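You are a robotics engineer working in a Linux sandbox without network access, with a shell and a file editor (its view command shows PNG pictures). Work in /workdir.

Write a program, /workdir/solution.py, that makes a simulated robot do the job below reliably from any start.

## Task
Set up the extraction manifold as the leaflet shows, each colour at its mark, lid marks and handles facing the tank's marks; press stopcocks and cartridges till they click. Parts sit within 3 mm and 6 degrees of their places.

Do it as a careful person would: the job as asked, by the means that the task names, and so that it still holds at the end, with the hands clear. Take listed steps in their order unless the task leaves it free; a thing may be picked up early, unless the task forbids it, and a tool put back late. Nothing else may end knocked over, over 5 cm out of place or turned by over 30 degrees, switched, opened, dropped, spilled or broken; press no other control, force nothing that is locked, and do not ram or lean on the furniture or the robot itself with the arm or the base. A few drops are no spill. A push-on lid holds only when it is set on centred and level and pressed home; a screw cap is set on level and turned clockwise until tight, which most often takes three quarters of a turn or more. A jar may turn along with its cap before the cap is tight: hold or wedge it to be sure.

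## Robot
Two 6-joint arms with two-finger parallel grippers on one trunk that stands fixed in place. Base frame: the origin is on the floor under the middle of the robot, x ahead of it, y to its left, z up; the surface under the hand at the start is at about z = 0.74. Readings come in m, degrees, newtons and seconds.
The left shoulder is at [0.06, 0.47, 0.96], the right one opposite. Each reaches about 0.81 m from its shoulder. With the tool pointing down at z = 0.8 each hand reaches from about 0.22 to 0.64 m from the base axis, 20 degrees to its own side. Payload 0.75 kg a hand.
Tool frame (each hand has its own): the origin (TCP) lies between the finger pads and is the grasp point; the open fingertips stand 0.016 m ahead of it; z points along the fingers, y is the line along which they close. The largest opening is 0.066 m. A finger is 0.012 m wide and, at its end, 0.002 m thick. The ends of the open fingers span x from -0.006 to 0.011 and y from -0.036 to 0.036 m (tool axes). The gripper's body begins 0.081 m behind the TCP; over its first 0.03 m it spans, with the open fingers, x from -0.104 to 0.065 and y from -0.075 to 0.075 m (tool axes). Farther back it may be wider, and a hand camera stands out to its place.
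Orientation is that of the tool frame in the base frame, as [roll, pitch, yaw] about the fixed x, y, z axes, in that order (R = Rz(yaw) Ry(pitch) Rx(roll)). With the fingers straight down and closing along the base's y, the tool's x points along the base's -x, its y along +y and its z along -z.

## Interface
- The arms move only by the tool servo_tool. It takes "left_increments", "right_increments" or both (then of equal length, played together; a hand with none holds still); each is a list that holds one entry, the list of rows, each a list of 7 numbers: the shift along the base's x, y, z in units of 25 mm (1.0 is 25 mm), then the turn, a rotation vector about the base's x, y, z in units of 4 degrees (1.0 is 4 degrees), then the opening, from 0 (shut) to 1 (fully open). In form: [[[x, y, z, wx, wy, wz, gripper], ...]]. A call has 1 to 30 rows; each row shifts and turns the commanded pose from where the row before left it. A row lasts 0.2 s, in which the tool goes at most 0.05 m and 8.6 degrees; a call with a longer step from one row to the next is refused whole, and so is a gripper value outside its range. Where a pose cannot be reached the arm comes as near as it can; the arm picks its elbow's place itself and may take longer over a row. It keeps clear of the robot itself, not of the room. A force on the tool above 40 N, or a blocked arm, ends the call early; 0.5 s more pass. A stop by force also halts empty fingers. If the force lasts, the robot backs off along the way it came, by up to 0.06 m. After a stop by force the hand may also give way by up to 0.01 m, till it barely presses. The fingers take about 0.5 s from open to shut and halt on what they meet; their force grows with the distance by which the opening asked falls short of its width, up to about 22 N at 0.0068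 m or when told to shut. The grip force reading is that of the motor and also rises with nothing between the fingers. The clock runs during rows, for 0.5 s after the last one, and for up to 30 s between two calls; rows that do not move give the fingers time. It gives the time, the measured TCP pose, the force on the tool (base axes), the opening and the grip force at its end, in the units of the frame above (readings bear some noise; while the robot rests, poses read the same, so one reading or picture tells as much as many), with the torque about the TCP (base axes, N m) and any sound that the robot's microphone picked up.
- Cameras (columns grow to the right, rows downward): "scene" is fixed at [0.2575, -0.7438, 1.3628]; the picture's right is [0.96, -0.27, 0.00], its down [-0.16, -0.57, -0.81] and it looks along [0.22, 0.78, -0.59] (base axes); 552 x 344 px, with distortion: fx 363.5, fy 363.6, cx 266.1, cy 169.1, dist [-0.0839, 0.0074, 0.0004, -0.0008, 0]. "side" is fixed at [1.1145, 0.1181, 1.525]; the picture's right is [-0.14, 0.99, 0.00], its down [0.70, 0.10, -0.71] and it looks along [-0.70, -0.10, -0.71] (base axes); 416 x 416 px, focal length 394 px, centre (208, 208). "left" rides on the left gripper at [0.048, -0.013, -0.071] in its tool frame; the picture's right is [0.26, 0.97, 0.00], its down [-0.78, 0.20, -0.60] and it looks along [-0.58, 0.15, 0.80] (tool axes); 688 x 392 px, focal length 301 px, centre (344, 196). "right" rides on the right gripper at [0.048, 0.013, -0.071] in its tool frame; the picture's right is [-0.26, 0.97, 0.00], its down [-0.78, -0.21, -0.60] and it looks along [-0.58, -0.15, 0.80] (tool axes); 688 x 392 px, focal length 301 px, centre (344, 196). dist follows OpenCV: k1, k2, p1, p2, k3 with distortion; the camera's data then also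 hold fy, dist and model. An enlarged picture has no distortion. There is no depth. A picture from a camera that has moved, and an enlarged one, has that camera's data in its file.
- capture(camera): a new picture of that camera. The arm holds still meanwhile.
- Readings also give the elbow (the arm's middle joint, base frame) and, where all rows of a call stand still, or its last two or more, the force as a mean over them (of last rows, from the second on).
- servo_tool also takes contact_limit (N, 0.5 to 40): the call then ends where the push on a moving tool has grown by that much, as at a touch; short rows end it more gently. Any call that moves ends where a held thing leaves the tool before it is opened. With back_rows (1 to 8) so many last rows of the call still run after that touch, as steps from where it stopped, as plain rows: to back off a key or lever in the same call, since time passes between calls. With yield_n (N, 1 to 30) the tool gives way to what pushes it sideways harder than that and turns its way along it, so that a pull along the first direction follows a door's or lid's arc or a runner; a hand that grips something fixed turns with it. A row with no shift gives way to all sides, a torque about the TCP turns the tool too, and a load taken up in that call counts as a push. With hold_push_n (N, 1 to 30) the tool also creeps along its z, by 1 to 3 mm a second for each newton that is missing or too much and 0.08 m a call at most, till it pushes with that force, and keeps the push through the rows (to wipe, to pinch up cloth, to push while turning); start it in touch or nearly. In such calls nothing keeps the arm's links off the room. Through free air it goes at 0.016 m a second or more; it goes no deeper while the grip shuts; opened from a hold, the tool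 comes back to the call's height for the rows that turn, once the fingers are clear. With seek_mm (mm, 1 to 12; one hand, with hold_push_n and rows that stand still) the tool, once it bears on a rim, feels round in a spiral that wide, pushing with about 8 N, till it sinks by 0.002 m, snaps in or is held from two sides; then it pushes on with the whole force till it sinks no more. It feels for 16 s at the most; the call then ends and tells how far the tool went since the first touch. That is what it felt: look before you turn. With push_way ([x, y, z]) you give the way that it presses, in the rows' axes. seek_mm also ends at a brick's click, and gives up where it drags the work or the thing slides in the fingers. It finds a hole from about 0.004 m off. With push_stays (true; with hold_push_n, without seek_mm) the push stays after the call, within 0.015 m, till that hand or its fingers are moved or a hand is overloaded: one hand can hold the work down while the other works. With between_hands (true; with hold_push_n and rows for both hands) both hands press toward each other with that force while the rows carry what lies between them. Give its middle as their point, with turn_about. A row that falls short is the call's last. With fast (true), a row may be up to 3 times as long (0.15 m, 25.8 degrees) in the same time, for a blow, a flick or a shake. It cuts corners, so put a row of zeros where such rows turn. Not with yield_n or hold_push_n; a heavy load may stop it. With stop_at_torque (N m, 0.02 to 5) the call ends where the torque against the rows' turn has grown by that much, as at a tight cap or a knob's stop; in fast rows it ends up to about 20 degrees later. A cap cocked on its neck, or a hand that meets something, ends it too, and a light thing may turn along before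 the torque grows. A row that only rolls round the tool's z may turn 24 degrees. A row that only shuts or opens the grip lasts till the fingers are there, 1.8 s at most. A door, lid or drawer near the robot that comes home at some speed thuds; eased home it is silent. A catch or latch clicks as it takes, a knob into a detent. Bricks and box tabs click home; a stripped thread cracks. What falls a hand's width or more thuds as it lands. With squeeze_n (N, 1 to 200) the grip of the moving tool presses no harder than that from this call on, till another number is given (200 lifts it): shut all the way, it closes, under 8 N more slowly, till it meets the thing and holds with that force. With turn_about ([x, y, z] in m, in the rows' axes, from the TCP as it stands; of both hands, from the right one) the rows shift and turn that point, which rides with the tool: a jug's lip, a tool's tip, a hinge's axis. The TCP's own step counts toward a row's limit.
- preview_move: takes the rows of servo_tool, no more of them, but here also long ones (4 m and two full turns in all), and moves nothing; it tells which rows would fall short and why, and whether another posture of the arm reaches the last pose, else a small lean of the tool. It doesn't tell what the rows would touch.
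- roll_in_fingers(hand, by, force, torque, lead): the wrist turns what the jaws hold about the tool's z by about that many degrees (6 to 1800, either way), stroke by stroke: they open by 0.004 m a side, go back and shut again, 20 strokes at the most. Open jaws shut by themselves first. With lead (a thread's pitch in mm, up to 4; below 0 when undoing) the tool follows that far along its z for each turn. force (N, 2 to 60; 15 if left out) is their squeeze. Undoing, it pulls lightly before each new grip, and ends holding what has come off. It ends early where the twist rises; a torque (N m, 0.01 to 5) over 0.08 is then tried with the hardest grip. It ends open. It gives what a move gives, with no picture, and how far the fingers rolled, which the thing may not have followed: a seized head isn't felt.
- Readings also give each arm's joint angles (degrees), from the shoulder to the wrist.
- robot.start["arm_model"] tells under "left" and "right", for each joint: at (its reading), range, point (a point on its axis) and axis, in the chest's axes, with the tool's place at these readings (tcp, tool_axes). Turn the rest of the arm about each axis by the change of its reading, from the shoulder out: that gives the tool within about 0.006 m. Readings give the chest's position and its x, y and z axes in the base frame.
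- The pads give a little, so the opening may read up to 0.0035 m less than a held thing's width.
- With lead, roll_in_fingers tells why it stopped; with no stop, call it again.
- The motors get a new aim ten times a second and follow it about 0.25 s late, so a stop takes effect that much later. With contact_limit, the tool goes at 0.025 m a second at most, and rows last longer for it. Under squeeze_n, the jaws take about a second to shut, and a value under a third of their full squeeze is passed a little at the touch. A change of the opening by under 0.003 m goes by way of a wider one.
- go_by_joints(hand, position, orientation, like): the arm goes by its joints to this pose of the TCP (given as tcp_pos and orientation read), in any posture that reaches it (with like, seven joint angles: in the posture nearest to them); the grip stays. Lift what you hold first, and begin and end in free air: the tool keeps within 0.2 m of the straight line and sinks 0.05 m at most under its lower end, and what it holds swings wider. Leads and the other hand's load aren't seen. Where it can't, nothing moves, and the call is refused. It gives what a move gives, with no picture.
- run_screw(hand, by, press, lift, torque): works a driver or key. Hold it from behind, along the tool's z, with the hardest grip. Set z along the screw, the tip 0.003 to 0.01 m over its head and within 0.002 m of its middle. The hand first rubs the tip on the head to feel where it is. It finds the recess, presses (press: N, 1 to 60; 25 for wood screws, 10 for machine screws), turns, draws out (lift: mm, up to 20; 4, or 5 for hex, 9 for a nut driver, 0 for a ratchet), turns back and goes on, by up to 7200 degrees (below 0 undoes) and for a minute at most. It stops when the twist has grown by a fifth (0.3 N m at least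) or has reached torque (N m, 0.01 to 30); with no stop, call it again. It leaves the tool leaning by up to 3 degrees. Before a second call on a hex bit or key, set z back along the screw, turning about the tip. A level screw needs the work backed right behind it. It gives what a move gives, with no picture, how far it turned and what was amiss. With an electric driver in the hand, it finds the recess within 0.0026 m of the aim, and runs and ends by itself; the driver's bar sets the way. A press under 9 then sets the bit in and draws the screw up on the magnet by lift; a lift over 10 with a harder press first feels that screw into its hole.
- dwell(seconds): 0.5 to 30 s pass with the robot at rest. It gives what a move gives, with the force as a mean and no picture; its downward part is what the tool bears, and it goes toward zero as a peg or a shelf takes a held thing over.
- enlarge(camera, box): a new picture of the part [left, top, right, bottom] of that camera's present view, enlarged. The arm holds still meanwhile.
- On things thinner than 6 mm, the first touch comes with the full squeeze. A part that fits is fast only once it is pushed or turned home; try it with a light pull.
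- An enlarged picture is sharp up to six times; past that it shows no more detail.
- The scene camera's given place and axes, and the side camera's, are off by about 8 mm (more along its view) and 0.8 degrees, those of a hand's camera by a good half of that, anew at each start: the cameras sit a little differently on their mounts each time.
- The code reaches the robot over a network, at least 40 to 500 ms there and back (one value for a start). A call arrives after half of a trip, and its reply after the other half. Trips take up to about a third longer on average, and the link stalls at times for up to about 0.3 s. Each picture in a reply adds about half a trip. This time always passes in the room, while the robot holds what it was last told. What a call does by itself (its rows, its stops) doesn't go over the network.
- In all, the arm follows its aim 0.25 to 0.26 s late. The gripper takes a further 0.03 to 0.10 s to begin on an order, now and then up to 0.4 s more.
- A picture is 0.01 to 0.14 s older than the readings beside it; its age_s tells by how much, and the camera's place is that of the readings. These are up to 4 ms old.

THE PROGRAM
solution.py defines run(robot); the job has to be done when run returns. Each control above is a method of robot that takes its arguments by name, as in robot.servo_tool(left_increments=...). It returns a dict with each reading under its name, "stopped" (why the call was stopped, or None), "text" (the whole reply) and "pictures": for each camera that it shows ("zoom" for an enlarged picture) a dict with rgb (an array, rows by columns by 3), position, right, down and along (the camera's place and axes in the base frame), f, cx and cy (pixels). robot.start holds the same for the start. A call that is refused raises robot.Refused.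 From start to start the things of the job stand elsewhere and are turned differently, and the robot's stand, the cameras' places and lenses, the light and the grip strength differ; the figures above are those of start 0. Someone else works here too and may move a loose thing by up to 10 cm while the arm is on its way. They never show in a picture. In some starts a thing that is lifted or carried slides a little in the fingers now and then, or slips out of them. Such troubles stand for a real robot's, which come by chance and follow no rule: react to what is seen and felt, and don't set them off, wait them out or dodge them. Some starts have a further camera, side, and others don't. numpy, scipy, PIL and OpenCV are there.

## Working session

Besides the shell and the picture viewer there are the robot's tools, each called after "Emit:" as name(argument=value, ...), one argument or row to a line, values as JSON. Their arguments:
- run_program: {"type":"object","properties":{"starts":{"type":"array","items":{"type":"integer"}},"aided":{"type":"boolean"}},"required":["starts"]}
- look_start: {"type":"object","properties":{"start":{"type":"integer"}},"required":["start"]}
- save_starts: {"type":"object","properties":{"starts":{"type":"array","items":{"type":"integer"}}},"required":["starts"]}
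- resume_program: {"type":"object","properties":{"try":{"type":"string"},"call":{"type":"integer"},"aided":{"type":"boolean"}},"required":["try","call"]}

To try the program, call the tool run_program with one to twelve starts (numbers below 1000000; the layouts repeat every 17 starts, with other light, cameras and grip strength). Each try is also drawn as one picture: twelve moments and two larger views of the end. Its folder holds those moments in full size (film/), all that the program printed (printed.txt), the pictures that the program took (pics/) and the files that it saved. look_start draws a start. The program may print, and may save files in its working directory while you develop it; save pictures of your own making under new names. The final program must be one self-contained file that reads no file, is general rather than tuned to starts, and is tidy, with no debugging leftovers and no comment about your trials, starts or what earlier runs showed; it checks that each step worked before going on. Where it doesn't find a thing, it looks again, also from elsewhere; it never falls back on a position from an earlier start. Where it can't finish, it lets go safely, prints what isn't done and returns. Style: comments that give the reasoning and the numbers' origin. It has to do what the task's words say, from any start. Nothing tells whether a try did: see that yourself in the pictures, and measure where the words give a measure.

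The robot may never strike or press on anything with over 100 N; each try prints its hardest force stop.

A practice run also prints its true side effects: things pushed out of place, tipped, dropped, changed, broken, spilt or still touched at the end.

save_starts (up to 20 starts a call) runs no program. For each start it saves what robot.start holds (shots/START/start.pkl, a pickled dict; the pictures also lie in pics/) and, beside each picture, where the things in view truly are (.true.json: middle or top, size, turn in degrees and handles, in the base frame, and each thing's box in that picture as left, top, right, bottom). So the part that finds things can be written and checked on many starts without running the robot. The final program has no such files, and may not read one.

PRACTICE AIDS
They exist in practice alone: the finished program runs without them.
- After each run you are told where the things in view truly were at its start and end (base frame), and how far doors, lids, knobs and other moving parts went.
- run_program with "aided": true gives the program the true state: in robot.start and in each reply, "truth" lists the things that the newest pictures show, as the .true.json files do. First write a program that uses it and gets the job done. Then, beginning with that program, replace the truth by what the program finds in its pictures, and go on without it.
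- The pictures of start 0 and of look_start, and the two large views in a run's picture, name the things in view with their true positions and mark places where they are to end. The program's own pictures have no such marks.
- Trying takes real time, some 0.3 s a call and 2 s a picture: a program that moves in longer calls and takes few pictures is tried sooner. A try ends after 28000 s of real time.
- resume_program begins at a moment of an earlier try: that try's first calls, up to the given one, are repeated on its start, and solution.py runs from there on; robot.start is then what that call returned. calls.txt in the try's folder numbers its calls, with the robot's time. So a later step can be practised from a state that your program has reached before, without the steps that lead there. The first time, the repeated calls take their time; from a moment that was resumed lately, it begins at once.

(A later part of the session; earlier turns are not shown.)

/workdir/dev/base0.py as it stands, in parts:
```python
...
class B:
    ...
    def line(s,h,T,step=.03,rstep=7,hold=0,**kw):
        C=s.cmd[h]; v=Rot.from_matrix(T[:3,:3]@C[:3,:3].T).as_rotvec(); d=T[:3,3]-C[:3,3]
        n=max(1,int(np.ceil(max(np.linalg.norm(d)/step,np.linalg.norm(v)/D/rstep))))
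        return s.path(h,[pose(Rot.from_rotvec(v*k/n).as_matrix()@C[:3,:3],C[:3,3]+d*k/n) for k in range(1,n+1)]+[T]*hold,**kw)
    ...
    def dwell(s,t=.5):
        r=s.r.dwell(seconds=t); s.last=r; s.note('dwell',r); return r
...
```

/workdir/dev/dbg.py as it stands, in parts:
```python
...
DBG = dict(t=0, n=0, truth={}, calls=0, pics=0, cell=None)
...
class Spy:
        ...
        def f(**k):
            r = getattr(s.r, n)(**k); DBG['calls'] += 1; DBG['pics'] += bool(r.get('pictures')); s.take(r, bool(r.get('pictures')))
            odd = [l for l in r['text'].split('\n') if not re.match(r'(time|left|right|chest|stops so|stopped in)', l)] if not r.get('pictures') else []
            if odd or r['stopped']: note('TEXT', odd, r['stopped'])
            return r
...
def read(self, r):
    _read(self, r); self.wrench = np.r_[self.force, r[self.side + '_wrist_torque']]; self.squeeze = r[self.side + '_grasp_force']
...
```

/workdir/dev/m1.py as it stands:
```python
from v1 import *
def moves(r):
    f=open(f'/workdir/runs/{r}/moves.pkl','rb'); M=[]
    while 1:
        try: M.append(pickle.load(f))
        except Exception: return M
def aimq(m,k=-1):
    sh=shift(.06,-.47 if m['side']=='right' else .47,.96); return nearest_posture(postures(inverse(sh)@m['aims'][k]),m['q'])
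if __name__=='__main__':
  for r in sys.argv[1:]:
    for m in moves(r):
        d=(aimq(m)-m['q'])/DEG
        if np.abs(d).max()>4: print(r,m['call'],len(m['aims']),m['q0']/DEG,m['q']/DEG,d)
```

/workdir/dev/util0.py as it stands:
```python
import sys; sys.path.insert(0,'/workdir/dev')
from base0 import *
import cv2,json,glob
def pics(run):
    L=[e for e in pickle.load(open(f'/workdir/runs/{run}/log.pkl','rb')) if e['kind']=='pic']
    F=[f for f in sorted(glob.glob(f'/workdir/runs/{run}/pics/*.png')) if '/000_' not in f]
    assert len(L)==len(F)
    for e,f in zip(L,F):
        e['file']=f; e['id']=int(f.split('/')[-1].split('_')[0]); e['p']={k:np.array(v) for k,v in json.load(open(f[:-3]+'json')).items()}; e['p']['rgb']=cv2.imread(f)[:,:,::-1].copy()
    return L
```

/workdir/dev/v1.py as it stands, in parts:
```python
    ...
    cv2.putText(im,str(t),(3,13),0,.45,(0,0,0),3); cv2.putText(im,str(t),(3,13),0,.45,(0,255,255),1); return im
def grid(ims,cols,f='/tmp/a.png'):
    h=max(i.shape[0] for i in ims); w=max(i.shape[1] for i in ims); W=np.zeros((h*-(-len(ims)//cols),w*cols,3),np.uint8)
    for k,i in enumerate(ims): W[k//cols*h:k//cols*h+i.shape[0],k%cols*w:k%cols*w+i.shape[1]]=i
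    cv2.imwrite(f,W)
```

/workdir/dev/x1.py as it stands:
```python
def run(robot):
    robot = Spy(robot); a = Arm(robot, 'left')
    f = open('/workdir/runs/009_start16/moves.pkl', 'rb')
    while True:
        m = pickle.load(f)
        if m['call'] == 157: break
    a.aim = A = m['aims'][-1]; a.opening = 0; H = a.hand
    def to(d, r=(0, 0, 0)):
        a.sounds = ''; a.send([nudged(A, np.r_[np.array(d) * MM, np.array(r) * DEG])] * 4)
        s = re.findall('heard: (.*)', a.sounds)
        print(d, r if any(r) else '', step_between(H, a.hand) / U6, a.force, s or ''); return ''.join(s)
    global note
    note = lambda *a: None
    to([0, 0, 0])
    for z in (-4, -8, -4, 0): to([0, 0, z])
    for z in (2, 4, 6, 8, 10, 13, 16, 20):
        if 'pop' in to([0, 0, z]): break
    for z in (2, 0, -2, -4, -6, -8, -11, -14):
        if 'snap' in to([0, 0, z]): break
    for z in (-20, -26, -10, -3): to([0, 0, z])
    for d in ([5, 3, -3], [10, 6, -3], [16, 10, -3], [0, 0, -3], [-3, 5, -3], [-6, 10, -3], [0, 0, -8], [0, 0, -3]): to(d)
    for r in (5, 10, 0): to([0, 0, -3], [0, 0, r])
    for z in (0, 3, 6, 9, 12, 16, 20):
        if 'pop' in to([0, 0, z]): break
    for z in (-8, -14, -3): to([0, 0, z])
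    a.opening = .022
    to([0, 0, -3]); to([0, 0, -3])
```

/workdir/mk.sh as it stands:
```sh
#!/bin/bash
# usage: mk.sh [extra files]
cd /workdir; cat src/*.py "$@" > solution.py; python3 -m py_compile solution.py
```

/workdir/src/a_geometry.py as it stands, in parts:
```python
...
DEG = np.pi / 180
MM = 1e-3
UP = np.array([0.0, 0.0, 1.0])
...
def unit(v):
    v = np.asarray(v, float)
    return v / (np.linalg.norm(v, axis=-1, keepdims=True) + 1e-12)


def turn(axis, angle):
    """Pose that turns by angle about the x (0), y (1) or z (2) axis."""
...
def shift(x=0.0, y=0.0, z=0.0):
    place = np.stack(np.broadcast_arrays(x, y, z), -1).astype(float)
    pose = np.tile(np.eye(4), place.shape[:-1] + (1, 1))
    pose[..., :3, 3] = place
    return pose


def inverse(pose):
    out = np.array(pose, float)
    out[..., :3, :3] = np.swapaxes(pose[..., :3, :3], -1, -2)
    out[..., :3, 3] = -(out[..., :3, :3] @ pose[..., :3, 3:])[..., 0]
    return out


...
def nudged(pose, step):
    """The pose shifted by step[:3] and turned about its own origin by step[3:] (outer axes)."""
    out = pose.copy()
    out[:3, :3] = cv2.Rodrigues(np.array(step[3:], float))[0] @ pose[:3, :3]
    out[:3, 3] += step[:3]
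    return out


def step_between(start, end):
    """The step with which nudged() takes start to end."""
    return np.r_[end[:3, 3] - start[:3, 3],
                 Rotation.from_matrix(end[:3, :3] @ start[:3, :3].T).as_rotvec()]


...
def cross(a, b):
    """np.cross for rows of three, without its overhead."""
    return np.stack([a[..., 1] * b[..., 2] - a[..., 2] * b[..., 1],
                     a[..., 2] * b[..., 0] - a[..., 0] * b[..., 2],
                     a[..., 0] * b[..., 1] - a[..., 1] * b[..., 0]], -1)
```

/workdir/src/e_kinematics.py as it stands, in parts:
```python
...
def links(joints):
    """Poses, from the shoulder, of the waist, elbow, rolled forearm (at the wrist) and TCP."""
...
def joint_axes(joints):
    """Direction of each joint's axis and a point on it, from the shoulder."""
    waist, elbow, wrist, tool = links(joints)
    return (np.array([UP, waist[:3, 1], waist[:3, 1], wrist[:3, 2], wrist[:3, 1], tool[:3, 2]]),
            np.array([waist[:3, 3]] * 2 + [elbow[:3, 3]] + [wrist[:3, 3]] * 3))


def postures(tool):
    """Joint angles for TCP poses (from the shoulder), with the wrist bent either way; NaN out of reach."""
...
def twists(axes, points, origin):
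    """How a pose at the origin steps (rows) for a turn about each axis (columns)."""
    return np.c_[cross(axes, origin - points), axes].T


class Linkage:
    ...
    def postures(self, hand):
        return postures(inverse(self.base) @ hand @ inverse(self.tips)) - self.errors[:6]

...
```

```bash
cd /workdir; head -9 runs/010_start16/printed.txt
```

```text
[0, 0, 0]  [-0.2 -0.1  0.1 -0.1  0.   0. ] [ 0.8 -1.2  0.1] ['pop']
[0, 0, -4]  [ 0.1 -0.5 -0.1 -0.2  0.   0. ] [ 4.5 -6.7  5. ] ['snap']
[0, 0, -8]  [ 0.6 -0.9 -0.  -0.5 -0.2  0. ] [ 3.8 -5.6  7.8] 
[0, 0, -4]  [ 0.6 -0.9 -0.  -0.5 -0.2  0. ] [-2.5  3.5  0.6] 
[0, 0, 0]  [-0.4 -0.   0.5 -0.1 -0.   0. ] [-3.4  5.2  0.2] 
[0, 0, 2]  [-0.5  0.4  1.5  0.   0.  -0.1] [-3.7  5.8  0. ] 
[0, 0, 4]  [-0.7  0.5  2.1  0.   0.1 -0.1] [-2.9  4.7 -0.1] 
[0, 0, 6]  [-1.   0.9  2.9  0.2  0.2 -0.1] [-2.7  4.1  0.2] 
[0, 0, 8]  [-0.8  1.   5.6  0.3  0.2 -0.1] [-3.3  5.   0. ] 
```

```bash
cd /workdir; python3 - <<'E'
s=open('dev/x1.py').read()
s=s[:s.index("    to([0, 0, 0])\n")]+'''    def look():
        robot.capture(camera='scene'); T = DBG['truth']
        print('   lid', T['lid']['centre'], T['lid']['tilt'], 'cock', T['yellow stopcock']['centre'], T['yellow stopcock']['tilt'], T['yellow stopcock']['yaw'])
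    print(robot.start['text'][-60:]); look()
    for z in (-2, -2, 0, 0, -4, -2, 0, 0): to([0, 0, z])
    look()
    for z in (-8, -16, -24, -8, 0, 3, 6): to([0, 0, z])
    look()
    for z in (9, 12, 16): to([0, 0, z])
    look()
    for z in (22, 30): to([0, 0, z])
    look()
    for z in (12, 0, -4): to([0, 0, z])
    for r in (6, 12): to([0, 0, -4], [0, 0, r])
    look()
'''
open('dev/x1.py','w').write(s)
E
./mk.sh dev/dbg.py dev/x1.py
```

```text
(no output)
```

Emit:
resume_program(
  try="009_start16",
  call=157,
  aided=true,
)

```text
start 16: the program ran to its end; ended at 339 s after 32 calls; force stops 0; side effects: spe cock yellow is still touched; picture: runs/011_start16/film.png
truly, at the start (base frame, m): glass manifold tank middle [0.343, -0.01, 0.795], turned -101.0 degrees; white tube rack middle [0.425, 0.3, 0.793], turned -90.0 degrees; manifold lid middle [0.507, 0.3, 0.768], turned -90.0 degrees; red collection tube middle [0.35, 0.274, 0.789], turned -90.0 degrees; yellow collection tube middle [0.35, 0.378, 0.789], turned -90.0 degrees; green collection tube middle [0.35, 0.222, 0.789], turned -90.0 degrees; blue collection tube middle [0.35, 0.326, 0.789], turned -90.0 degrees; red stopcock middle [0.47, -0.425, 0.75], turned -180.0 degrees; red extraction cartridge middle [0.513, 0.06, 0.749], turned -104.0 degrees; yellow stopcock middle [0.539, -0.38, 0.75], turned -78.0 degrees; yellow extraction cartridge middle [0.517, -0.077, 0.749], turned -123.0 degrees; green stopcock middle [0.502, -0.18, 0.75], turned -94.0 degrees; green extraction cartridge middle [0.31, -0.368, 0.749], turned -151.0 degrees; blue stopcock middle [0.481, -0.471, 0.75], turned 125.0 degrees; blue extraction cartridge middle [0.341, -0.453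, 0.749], turned 8.0 degrees; manifold cartridge board middle [0.425, -0.31, 0.759], turned -90.0 degrees
truly, at the end (base frame, m): glass manifold tank middle [0.343, -0.01, 0.795], turned -101.0 degrees; white tube rack middle [0.347, 0.007, 0.801], turned -101.0 degrees; manifold lid middle [0.345, 0.007, 0.848], turned -101.0 degrees; yellow collection tube middle [0.35, 0.378, 0.789], turned -90.0 degrees; green collection tube middle [0.35, 0.222, 0.789], turned -90.0 degrees; red stopcock middle [0.47, -0.425, 0.75], turned -180.0 degrees; red extraction cartridge middle [0.513, 0.06, 0.749], turned -104.0 degrees; yellow stopcock middle [0.348, 0.023, 0.883], turned -87.0 degrees; yellow extraction cartridge middle [0.517, -0.077, 0.749], turned -123.0 degrees; green stopcock middle [0.502, -0.18, 0.75], turned -94.0 degrees; green extraction cartridge middle [0.31, -0.368, 0.749], turned -151.0 degrees; blue stopcock middle [0.481, -0.471, 0.75], turned 125.0 degrees; blue extraction cartridge middle [0.341, -0.453, 0.749], turned 8.0 degrees; manifold tube board middle [0.425, 0.3, 0.756], turned -90.0 degrees; manifold cartridge board middle [0.425, -0.31, 0.759], turned -90.0 degrees; extraction manifold leaflet middle [0.746, -0.008, 0.873], turned -93.0 degrees
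st axes: [[1.0, 0.0, 0.0], [0.0, 1.0, 0.0], [0.0, 0.0, 1.0]]
   lid [0.345, 0.007, 0.849] 0 cock [0.346, 0.027, 0.877] 2 -100.0
[0, 0, -2]  [-0.  -0.3  0.  -0.1  0.   0. ] [ 2.4 -3.4  0.6] ['pop']
[0, 0, -2]  [-0.  -0.2  0.  -0.1  0.   0. ] [ 2.5 -3.3  0.9] 
[0, 0, 0]  [-0.1 -0.   0.  -0.1  0.   0. ] [-0.   0.1  0.2] ['snap']
[0, 0, 0]  [-0.1  0.1  0.1 -0.1  0.   0. ] [0.  0.2 0. ] 
[0, 0, -4]  [ 0.2 -0.4 -0.  -0.2  0.   0. ] [ 3.4 -4.9  3.8] 
[0, 0, -2]  [ 0.2 -0.5 -0.  -0.2  0.   0. ] [-0.1  0.2  0.1] 
[0, 0, 0]  [-0.2  0.1  0.1 -0.   0.1  0. ] [-0.5  0.1  0.2] 
[0, 0, 0]  [-0.1  0.1  0.1 -0.   0.1  0. ] [-0.1 -0.1 -0.2] 
   lid [0.346, 0.007, 0.849] 0 cock [0.346, 0.028, 0.877] 2 -99.0
[0, 0, -8]  [ 0.6 -1.  -0.  -0.4 -0.1  0. ] [ 2.4 -3.4  7. ] 
[0, 0, -16]  [ 0.7 -1.1 -0.2 -1.  -0.6  0. ] [ 2.  -2.6 12.4] 
[0, 0, -24]  [ 1.4 -2.3 -0.6 -1.6 -1.   0. ] [-0.6  0.7 17.1] 
[0, 0, -8]  [-0.1 -0.3 -0.2 -0.8 -0.4  0. ] [-5.1  6.7  0.9] 
[0, 0, 0]  [-0.9  0.7  2.5 -0.3 -0.2  0. ] [-5.2  7.5 -0.1] 
[0, 0, 3]  [-0.9  1.   3.7 -0.2 -0.1 -0.1] [-4.7  6.6 -0.1] 
[0, 0, 6]  [-0.8  1.   7.5 -0.1  0.  -0.1] [-5.   7.5 -0.2] ['pop']
   lid [0.345, 0.007, 0.848] 0 cock [0.345, 0.028, 0.884] 2 -99.0
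[0, 0, 9]  [-0.4  0.8 10.  -0.  -0.  -0.1] [-4.4  6.6 -0.1] 
[0, 0, 12]  [-1.1  1.6 10.7  0.2  0.1 -0.1] [-3.3  5.3 -0.3] 
[0, 0, 16]  [-0.6  0.9 14.1  0.1  0.2 -0.1] [-3.5  5.8  0.3] 
   lid [0.345, 0.007, 0.848] 0 cock [0.345, 0.028, 0.891] 1 -99.0
[0, 0, 22]  [-1.4  1.5 18.   0.4  0.3 -0.1] [-2.5  4.1 -0.2] 
[0, 0, 30]  [-1.3  1.7 23.1  0.6  0.4 -0.1] [-1.8  2.9 -0.1] 
   lid [0.345, 0.007, 0.848] 0 cock [0.345, 0.029, 0.9] 1 -99.0
[0, 0, 12]  [ 0.5 -1.1 15.5 -0.4 -0.2  0. ] [ 4.3 -5.8  1.5] 
[0, 0, 0]  [ 0.8 -1.2  6.8 -0.7 -0.5  0. ] [ 2. -3.  2.] 
[0, 0, -4]  [ 1.3 -2.1  6.1 -0.9 -0.6  0. ] [ 1.6 -2.4  7. ] 
[0, 0, -4] [0, 0, 6] [ 1.2 -3.3  6.  -1.  -0.7  5.4] [ 4.3 -4.9  9.1] 
[0, 0, -4] [0, 0, 12] [ 1.3 -3.8  6.  -0.8 -0.8 11.8] [ 4.5 -5.9  7.8] 
   lid [0.345, 0.007, 0.848] 0 cock [0.348, 0.023, 0.883] 3 -87.0
```

```bash
cd /workdir; python3 - <<'E'
s=open('dev/x1.py').read()
s=s[:s.index("    print(robot.start['text']")]+'''    for z in (0, -4, -8, -4, 0, 2, 4): to([0, 0, z])
    look()
    for z in (6, 8, 10, 13, 16):
        s = to([0, 0, z]); look()
        if 'pop' in s: break
    for k in range(3):
        print(re.findall('heard: (.*)', robot.dwell(seconds=3)['text']))
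'''
open('dev/x1.py','w').write(s)
E
./mk.sh dev/dbg.py dev/x1.py; cd dev; cat > m2.py <<'E'
from m1 import *
for r in ('009_start16','009_start10','009_start13'):
    M=moves(r)
    for n in (None,'rack','lid','red tube'):
        W=np.array([np.r_[m['w'][:2]@[np.cos(m['q'][0]),np.sin(m['q'][0])],m['w'][2],1] for m in M if m['load']==n and m['side']=='left' and 35<m['q'][1]/DEG<60 and abs(m['w'][2])<4.5])
        if len(W)>3: print(r,n,len(W),np.linalg.lstsq(W[:,[0,2]],W[:,1],rcond=None)[0])
E
python3 m2.py
```

```text
009_start16 None 17 [ 0.07 -0.3 ]
009_start16 lid 11 [ 0.13 -1.68]
009_start16 red tube 10 [ 0.17 -0.31]
009_start10 None 4 [ 0.08 -0.33]
009_start10 lid 28 [ 0.11 -2.1 ]
009_start13 None 8 [-0.01 -0.67]
009_start13 red tube 8 [ 0.07 -0.95]
```

Emit:
resume_program(
  try="009_start16",
  call=157,
  aided=true,
)

```text
start 16: the program ran to its end; ended at 328 s after 20 calls; force stops 0; side effects: spe cock yellow is still touched; picture: runs/012_start16/film.png
truly, at the start (base frame, m): glass manifold tank middle [0.343, -0.01, 0.795], turned -101.0 degrees; white tube rack middle [0.425, 0.3, 0.793], turned -90.0 degrees; manifold lid middle [0.507, 0.3, 0.768], turned -90.0 degrees; red collection tube middle [0.35, 0.274, 0.789], turned -90.0 degrees; yellow collection tube middle [0.35, 0.378, 0.789], turned -90.0 degrees; green collection tube middle [0.35, 0.222, 0.789], turned -90.0 degrees; blue collection tube middle [0.35, 0.326, 0.789], turned -90.0 degrees; red stopcock middle [0.47, -0.425, 0.75], turned -180.0 degrees; red extraction cartridge middle [0.513, 0.06, 0.749], turned -104.0 degrees; yellow stopcock middle [0.539, -0.38, 0.75], turned -78.0 degrees; yellow extraction cartridge middle [0.517,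 -0.077, 0.749], turned -123.0 degrees; green stopcock middle [0.502, -0.18, 0.75], turned -94.0 degrees; green extraction cartridge middle [0.31, -0.368, 0.749], turned -151.0 degrees; blue stopcock middle [0.481, -0.471, 0.75], turned 125.0 degrees; blue extraction cartridge middle [0.341, -0.453, 0.749], turned 8.0 degrees; manifold cartridge board middle [0.425, -0.31, 0.759], turned -90.0 degrees
truly, at the end (base frame, m): glass manifold tank middle [0.343, -0.01, 0.795], turned -101.0 degrees; white tube rack middle [0.347, 0.007, 0.801], turned -101.0 degrees; manifold lid middle [0.345, 0.007, 0.848], turned -101.0 degrees; yellow collection tube middle [0.35, 0.378, 0.789], turned -90.0 degrees; green collection tube middle [0.35, 0.222, 0.789], turned -90.0 degrees; red stopcock middle [0.47, -0.425, 0.75], turned -180.0 degrees; red extraction cartridge middle [0.513, 0.06, 0.749], turned -104.0 degrees; yellow stopcock middle [0.346, 0.028, 0.889], turned -99.0 degrees; yellow extraction cartridge middle [0.517, -0.077, 0.749], turned -123.0 degrees; green stopcock middle [0.502, -0.18, 0.75], turned -94.0 degrees; green extraction cartridge middle [0.31, -0.368, 0.749], turned -151.0 degrees; blue stopcock middle [0.481, -0.471, 0.75], turned 125.0 degrees; blue extraction cartridge middle [0.341, -0.453, 0.749], turned 8.0 degrees; manifold tube board middle [0.425, 0.3, 0.756], turned -90.0 degrees; manifold cartridge board middle [0.425, -0.31, 0.759], turned -90.0 degrees; extraction manifold leaflet middle [0.746, -0.008, 0.873], turned -93.0 degrees
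[0, 0, 0]  [-0.2 -0.1  0.1 -0.1  0.   0. ] [ 0.9 -1.3 -0.1] ['pop']
[0, 0, -4]  [ 0.1 -0.5 -0.1 -0.2  0.   0. ] [ 4.7 -6.8  4.8] ['snap']
[0, 0, -8]  [ 0.5 -0.8 -0.  -0.6 -0.2  0. ] [ 4.  -5.6  7.9] 
[0, 0, -4]  [ 0.4 -0.6 -0.  -0.5 -0.3  0. ] [-3.1  3.9  0.7] 
[0, 0, 0]  [-0.5  0.2  0.9 -0.2 -0.1  0. ] [-4.1  5.7  0.1] 
[0, 0, 2]  [-1.   0.8  1.8 -0.1  0.1 -0.1] [-3.8  5.9 -0.3] 
[0, 0, 4]  [-0.9  1.   2.4  0.   0.1 -0.1] [-3.2  4.4  0.2] 
   lid [0.345, 0.007, 0.851] 1 cock [0.345, 0.028, 0.879] 1 -99.0
[0, 0, 6]  [-0.9  0.9  3.1  0.1  0.1 -0.1] [-2.5  3.7 -0.1] 
   lid [0.345, 0.007, 0.852] 2 cock [0.345, 0.028, 0.88] 1 -99.0
[0, 0, 8]  [-0.9  0.9  6.   0.2  0.1 -0.1] [-3.6  5.4  0.1] 
   lid [0.345, 0.007, 0.855] 1 cock [0.345, 0.028, 0.883] 1 -99.0
[0, 0, 10]  [-0.7  1.1  7.7  0.2  0.2 -0.1] [-4.   5.7  0.3] 
   lid [0.345, 0.007, 0.857] 1 cock [0.345, 0.028, 0.884] 1 -99.0
[0, 0, 13]  [-1.3  1.2  9.9  0.4  0.2 -0.1] [-2.7  4.1 -0.2] ['pop']
   lid [0.345, 0.007, 0.848] 0 cock [0.345, 0.029, 0.886] 1 -99.0
[]
[]
[]
```

```bash
cd /workdir/dev; cat > m3.py <<'E'
from m1 import *
def chain(r,side,until=9999):
    M=[m for m in moves(r) if m['side']==side and m['call']<until]; sh=shift(.06,-.47 if side=='right' else .47,.96)
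    C=shift(*(sh@links(M[0]['q0'])[3])[:3,3])@turn(1,np.pi)
    for m in M:
        a=m['a0']; m['cmds']=[]
        for b in m['aims']: C=nudged(C,step_between(a,b)); a=b; m['cmds'].append(inverse(sh)@C)
        m['C']=inverse(sh)@C
    return M
def feats(q):
    ax,pt=joint_axes(q); w,e,wr,t=links(q); g=-UP
    tq=lambda v: ax@np.cross(v,g)
    return np.array([tq(unit(e[:3,3])),tq(e[:3,2]),tq(t[:3,2]),tq(t[:3,0])]).T   # joint x feature
if __name__=='__main__':
    import matplotlib; matplotlib.use('Agg'); import matplotlib.pyplot as plt
    fig,A=plt.subplots(6,3,figsize=(16,10))
    for k,(r,side,u) in enumerate((('009_start16','left',189),('009_start10','left',153),('009_start13','left',999))):
        M=chain(r,side,u); D=np.array([step_between(m['C'],links(m['q'])[3])/U for m in M])
        for j in range(6): A[j,k].plot([m['call'] for m in M],D[:,j],'.-'); A[j,k].grid()
    plt.tight_layout(); plt.savefig('/tmp/a.png',dpi=80)
E
rm -f /tmp/a.png; python3 m3.py 2>&1 | tail -1
```

```text
ModuleNotFoundError: No module named 'matplotlib'
```

```bash
cd /workdir/dev; cat >> v1.py <<'E'

def plot(series,w=520,h=150,title=''):
    im=np.full((h,w,3),255,np.uint8); X=np.concatenate([np.asarray(s[0],float) for s in series]); Y=np.concatenate([np.asarray(s[1],float) for s in series])
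    x0,x1,y0,y1=np.nanmin(X),np.nanmax(X),np.nanmin(Y),np.nanmax(Y); f=lambda x,y:(int(35+(x-x0)/(x1-x0+1e-9)*(w-40)),int(h-8-(y-y0)/(y1-y0+1e-9)*(h-16)))
    if y0<0<y1: cv2.line(im,f(x0,0),f(x1,0),(190,190,190),1)
    for s,c in zip(series,[(200,0,0),(0,0,220),(0,150,0),(0,0,0),(200,0,200)]*5):
        P=[f(x,y) for x,y in zip(s[0],s[1]) if np.isfinite(x+y)]
        if len(s)<3: cv2.polylines(im,[np.array(P)],False,c,1,cv2.LINE_AA)
        for p in P: cv2.circle(im,p,2,c,-1)
    for t,p in ((f'{y1:.1f}',(0,12)),(f'{y0:.1f}',(0,h-4)),(f'{title} x {x0:.1f}..{x1:.1f}',(w//3,12))): cv2.putText(im,t,p,0,.4,(0,0,0),1)
    im[-1]=0; return im
E
python3 - <<'E'
s=open('m3.py').read()
s=s[:s.index("    import matplotlib")]+'''    I=[]
    for k,(r,side,u) in enumerate((('009_start16','left',189),('009_start10','left',153),('009_start13','left',999))):
        M=chain(r,side,u); D=np.array([step_between(m['C'],links(m['q'])[3])/U for m in M])
        I.append([plot([([m['call'] for m in M],D[:,j])],title='xyzXYZ'[j]) for j in range(6)])
    grid([I[k][j] for j in range(6) for k in range(3)],3)
'''
open('m3.py','w').write(s)
E
rm -f /tmp/a.png; python3 m3.py
```

```text
(no output)
```

View /tmp/a.png

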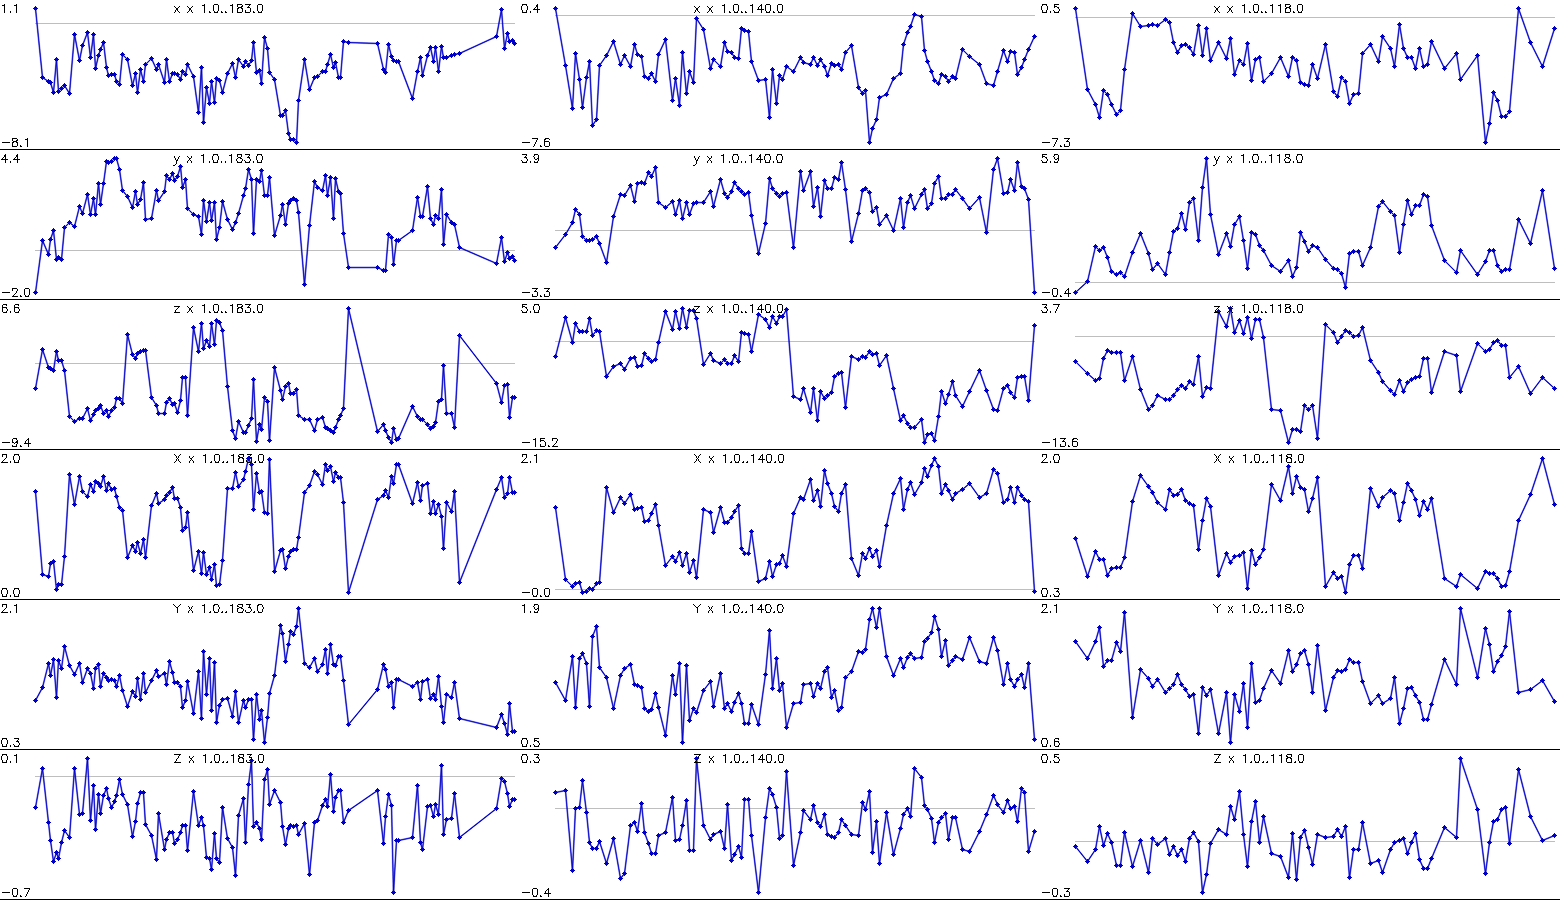

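```bash
cd /workdir/dev; cat > m4.py <<'E'
from m3 import *
from scipy.optimize import least_squares
SETS=[('009_start16','left',189),('009_start16','right',999),('009_start10','left',153),('009_start10','right',999),('009_start13','left',999),('009_start8','left',999),('008_start8','left',999),('008_start10','left',123),('008_start10','right',123),('008_start16','left',25)]
CH=[chain(*s) for s in SETS]
R=[(k,m) for k,M in enumerate(CH) for m in M if m['q'][4]>20*DEG and m['q'][2]>35*DEG]
ks=np.array([k for k,m in R]); Q=np.array([m['q'] for k,m in R]); C=np.array([m['C'] for k,m in R]); F=np.array([feats(q) for q in Q])
J=np.array([twists(*joint_axes(q),links(q)[3][:3,3]) for q in Q]); TAU=np.einsum('nij,ni->nj',J,np.array([m['w'] for k,m in R]))
def res(o,show=False):
    d=(Q-postures(shift(*(o.reshape(-1,3)[ks]*MM).T)@C)[:,0])/DEG; d=np.nan_to_num(d); out=[]
    for j in range(6):
        A=np.c_[F[:,j]*[j==1,j in(1,2),j in(1,2,3,4),j>0],TAU[:,j]]; c=np.linalg.lstsq(A,d[:,j],rcond=1e-6)[0]; r=d[:,j]-A@c; out.append(r)
        if show: print(j,c,'K',round(-1/c[4]/DEG),'sd',d[:,j].std().round(3),r.std().round(3),'diff',(np.diff(r).std()/1.41).round(3)); I.append(plot([(TAU[:,j],r+c[4]*TAU[:,j],0)],h=260,title=j))
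    return np.concatenate(out)
I=[]
s=least_squares(res,np.zeros(3*len(SETS)),loss='soft_l1',f_scale=.1); print(s.x.reshape(-1,3).round(1).tolist()); res(s.x,True); grid(I,3)
E
rm -f /tmp/a.png; python3 m4.py
```

```text
Traceback (most recent call last):
  File "/workdir/dev/m4.py", line 4, in <module>
    CH=[chain(*s) for s in SETS]
        ~~~~~^^^^
  File "/workdir/dev/m3.py", line 3, in chain
    M=[m for m in moves(r) if m['side']==side and m['call']<until]; sh=shift(.06,-.47 if side=='right' else .47,.96)
                  ~~~~~^^^
  File "/workdir/dev/m1.py", line 3, in moves
    f=open(f'/workdir/runs/{r}/moves.pkl','rb'); M=[]
FileNotFoundError: [Errno 2] No such file or directory: '/workdir/runs/008_start8/moves.pkl'
```

View /tmp/a.png

```text
The path /tmp/a.png does not exist. Please provide a valid path.
```

```bash
cd /workdir/dev; sed -i "s/,('008_start8'.*\]$/]/" m4.py; python3 m4.py
```

```text
[[0.2, 0.5, 9.2], [1.4, 1.3, 9.3], [0.3, -0.2, 8.4], [0.3, -1.3, 9.1], [0.7, -0.6, 8.6], [-0.5, 1.7, 9.6]]
0 [0.   0.   0.   0.   0.04] K -1328 sd 0.153 0.153 diff 0.095
1 [ 1.09  0.45  0.21 -0.08  0.08] K -705 sd 0.382 0.25 diff 0.175
2 [ 0.    0.57 -0.04 -0.08  0.08] K -733 sd 0.362 0.336 diff 0.259
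3 [ 0.   -0.    0.89 -0.06  0.49] K -117 sd 0.379 0.299 diff 0.147
4 [ 0.   -0.    0.16  0.14  0.13] K -444 sd 0.279 0.259 diff 0.182
5 [ 0.    0.   -0.    0.28  0.57] K -101 sd 0.697 0.697 diff 0.189
```

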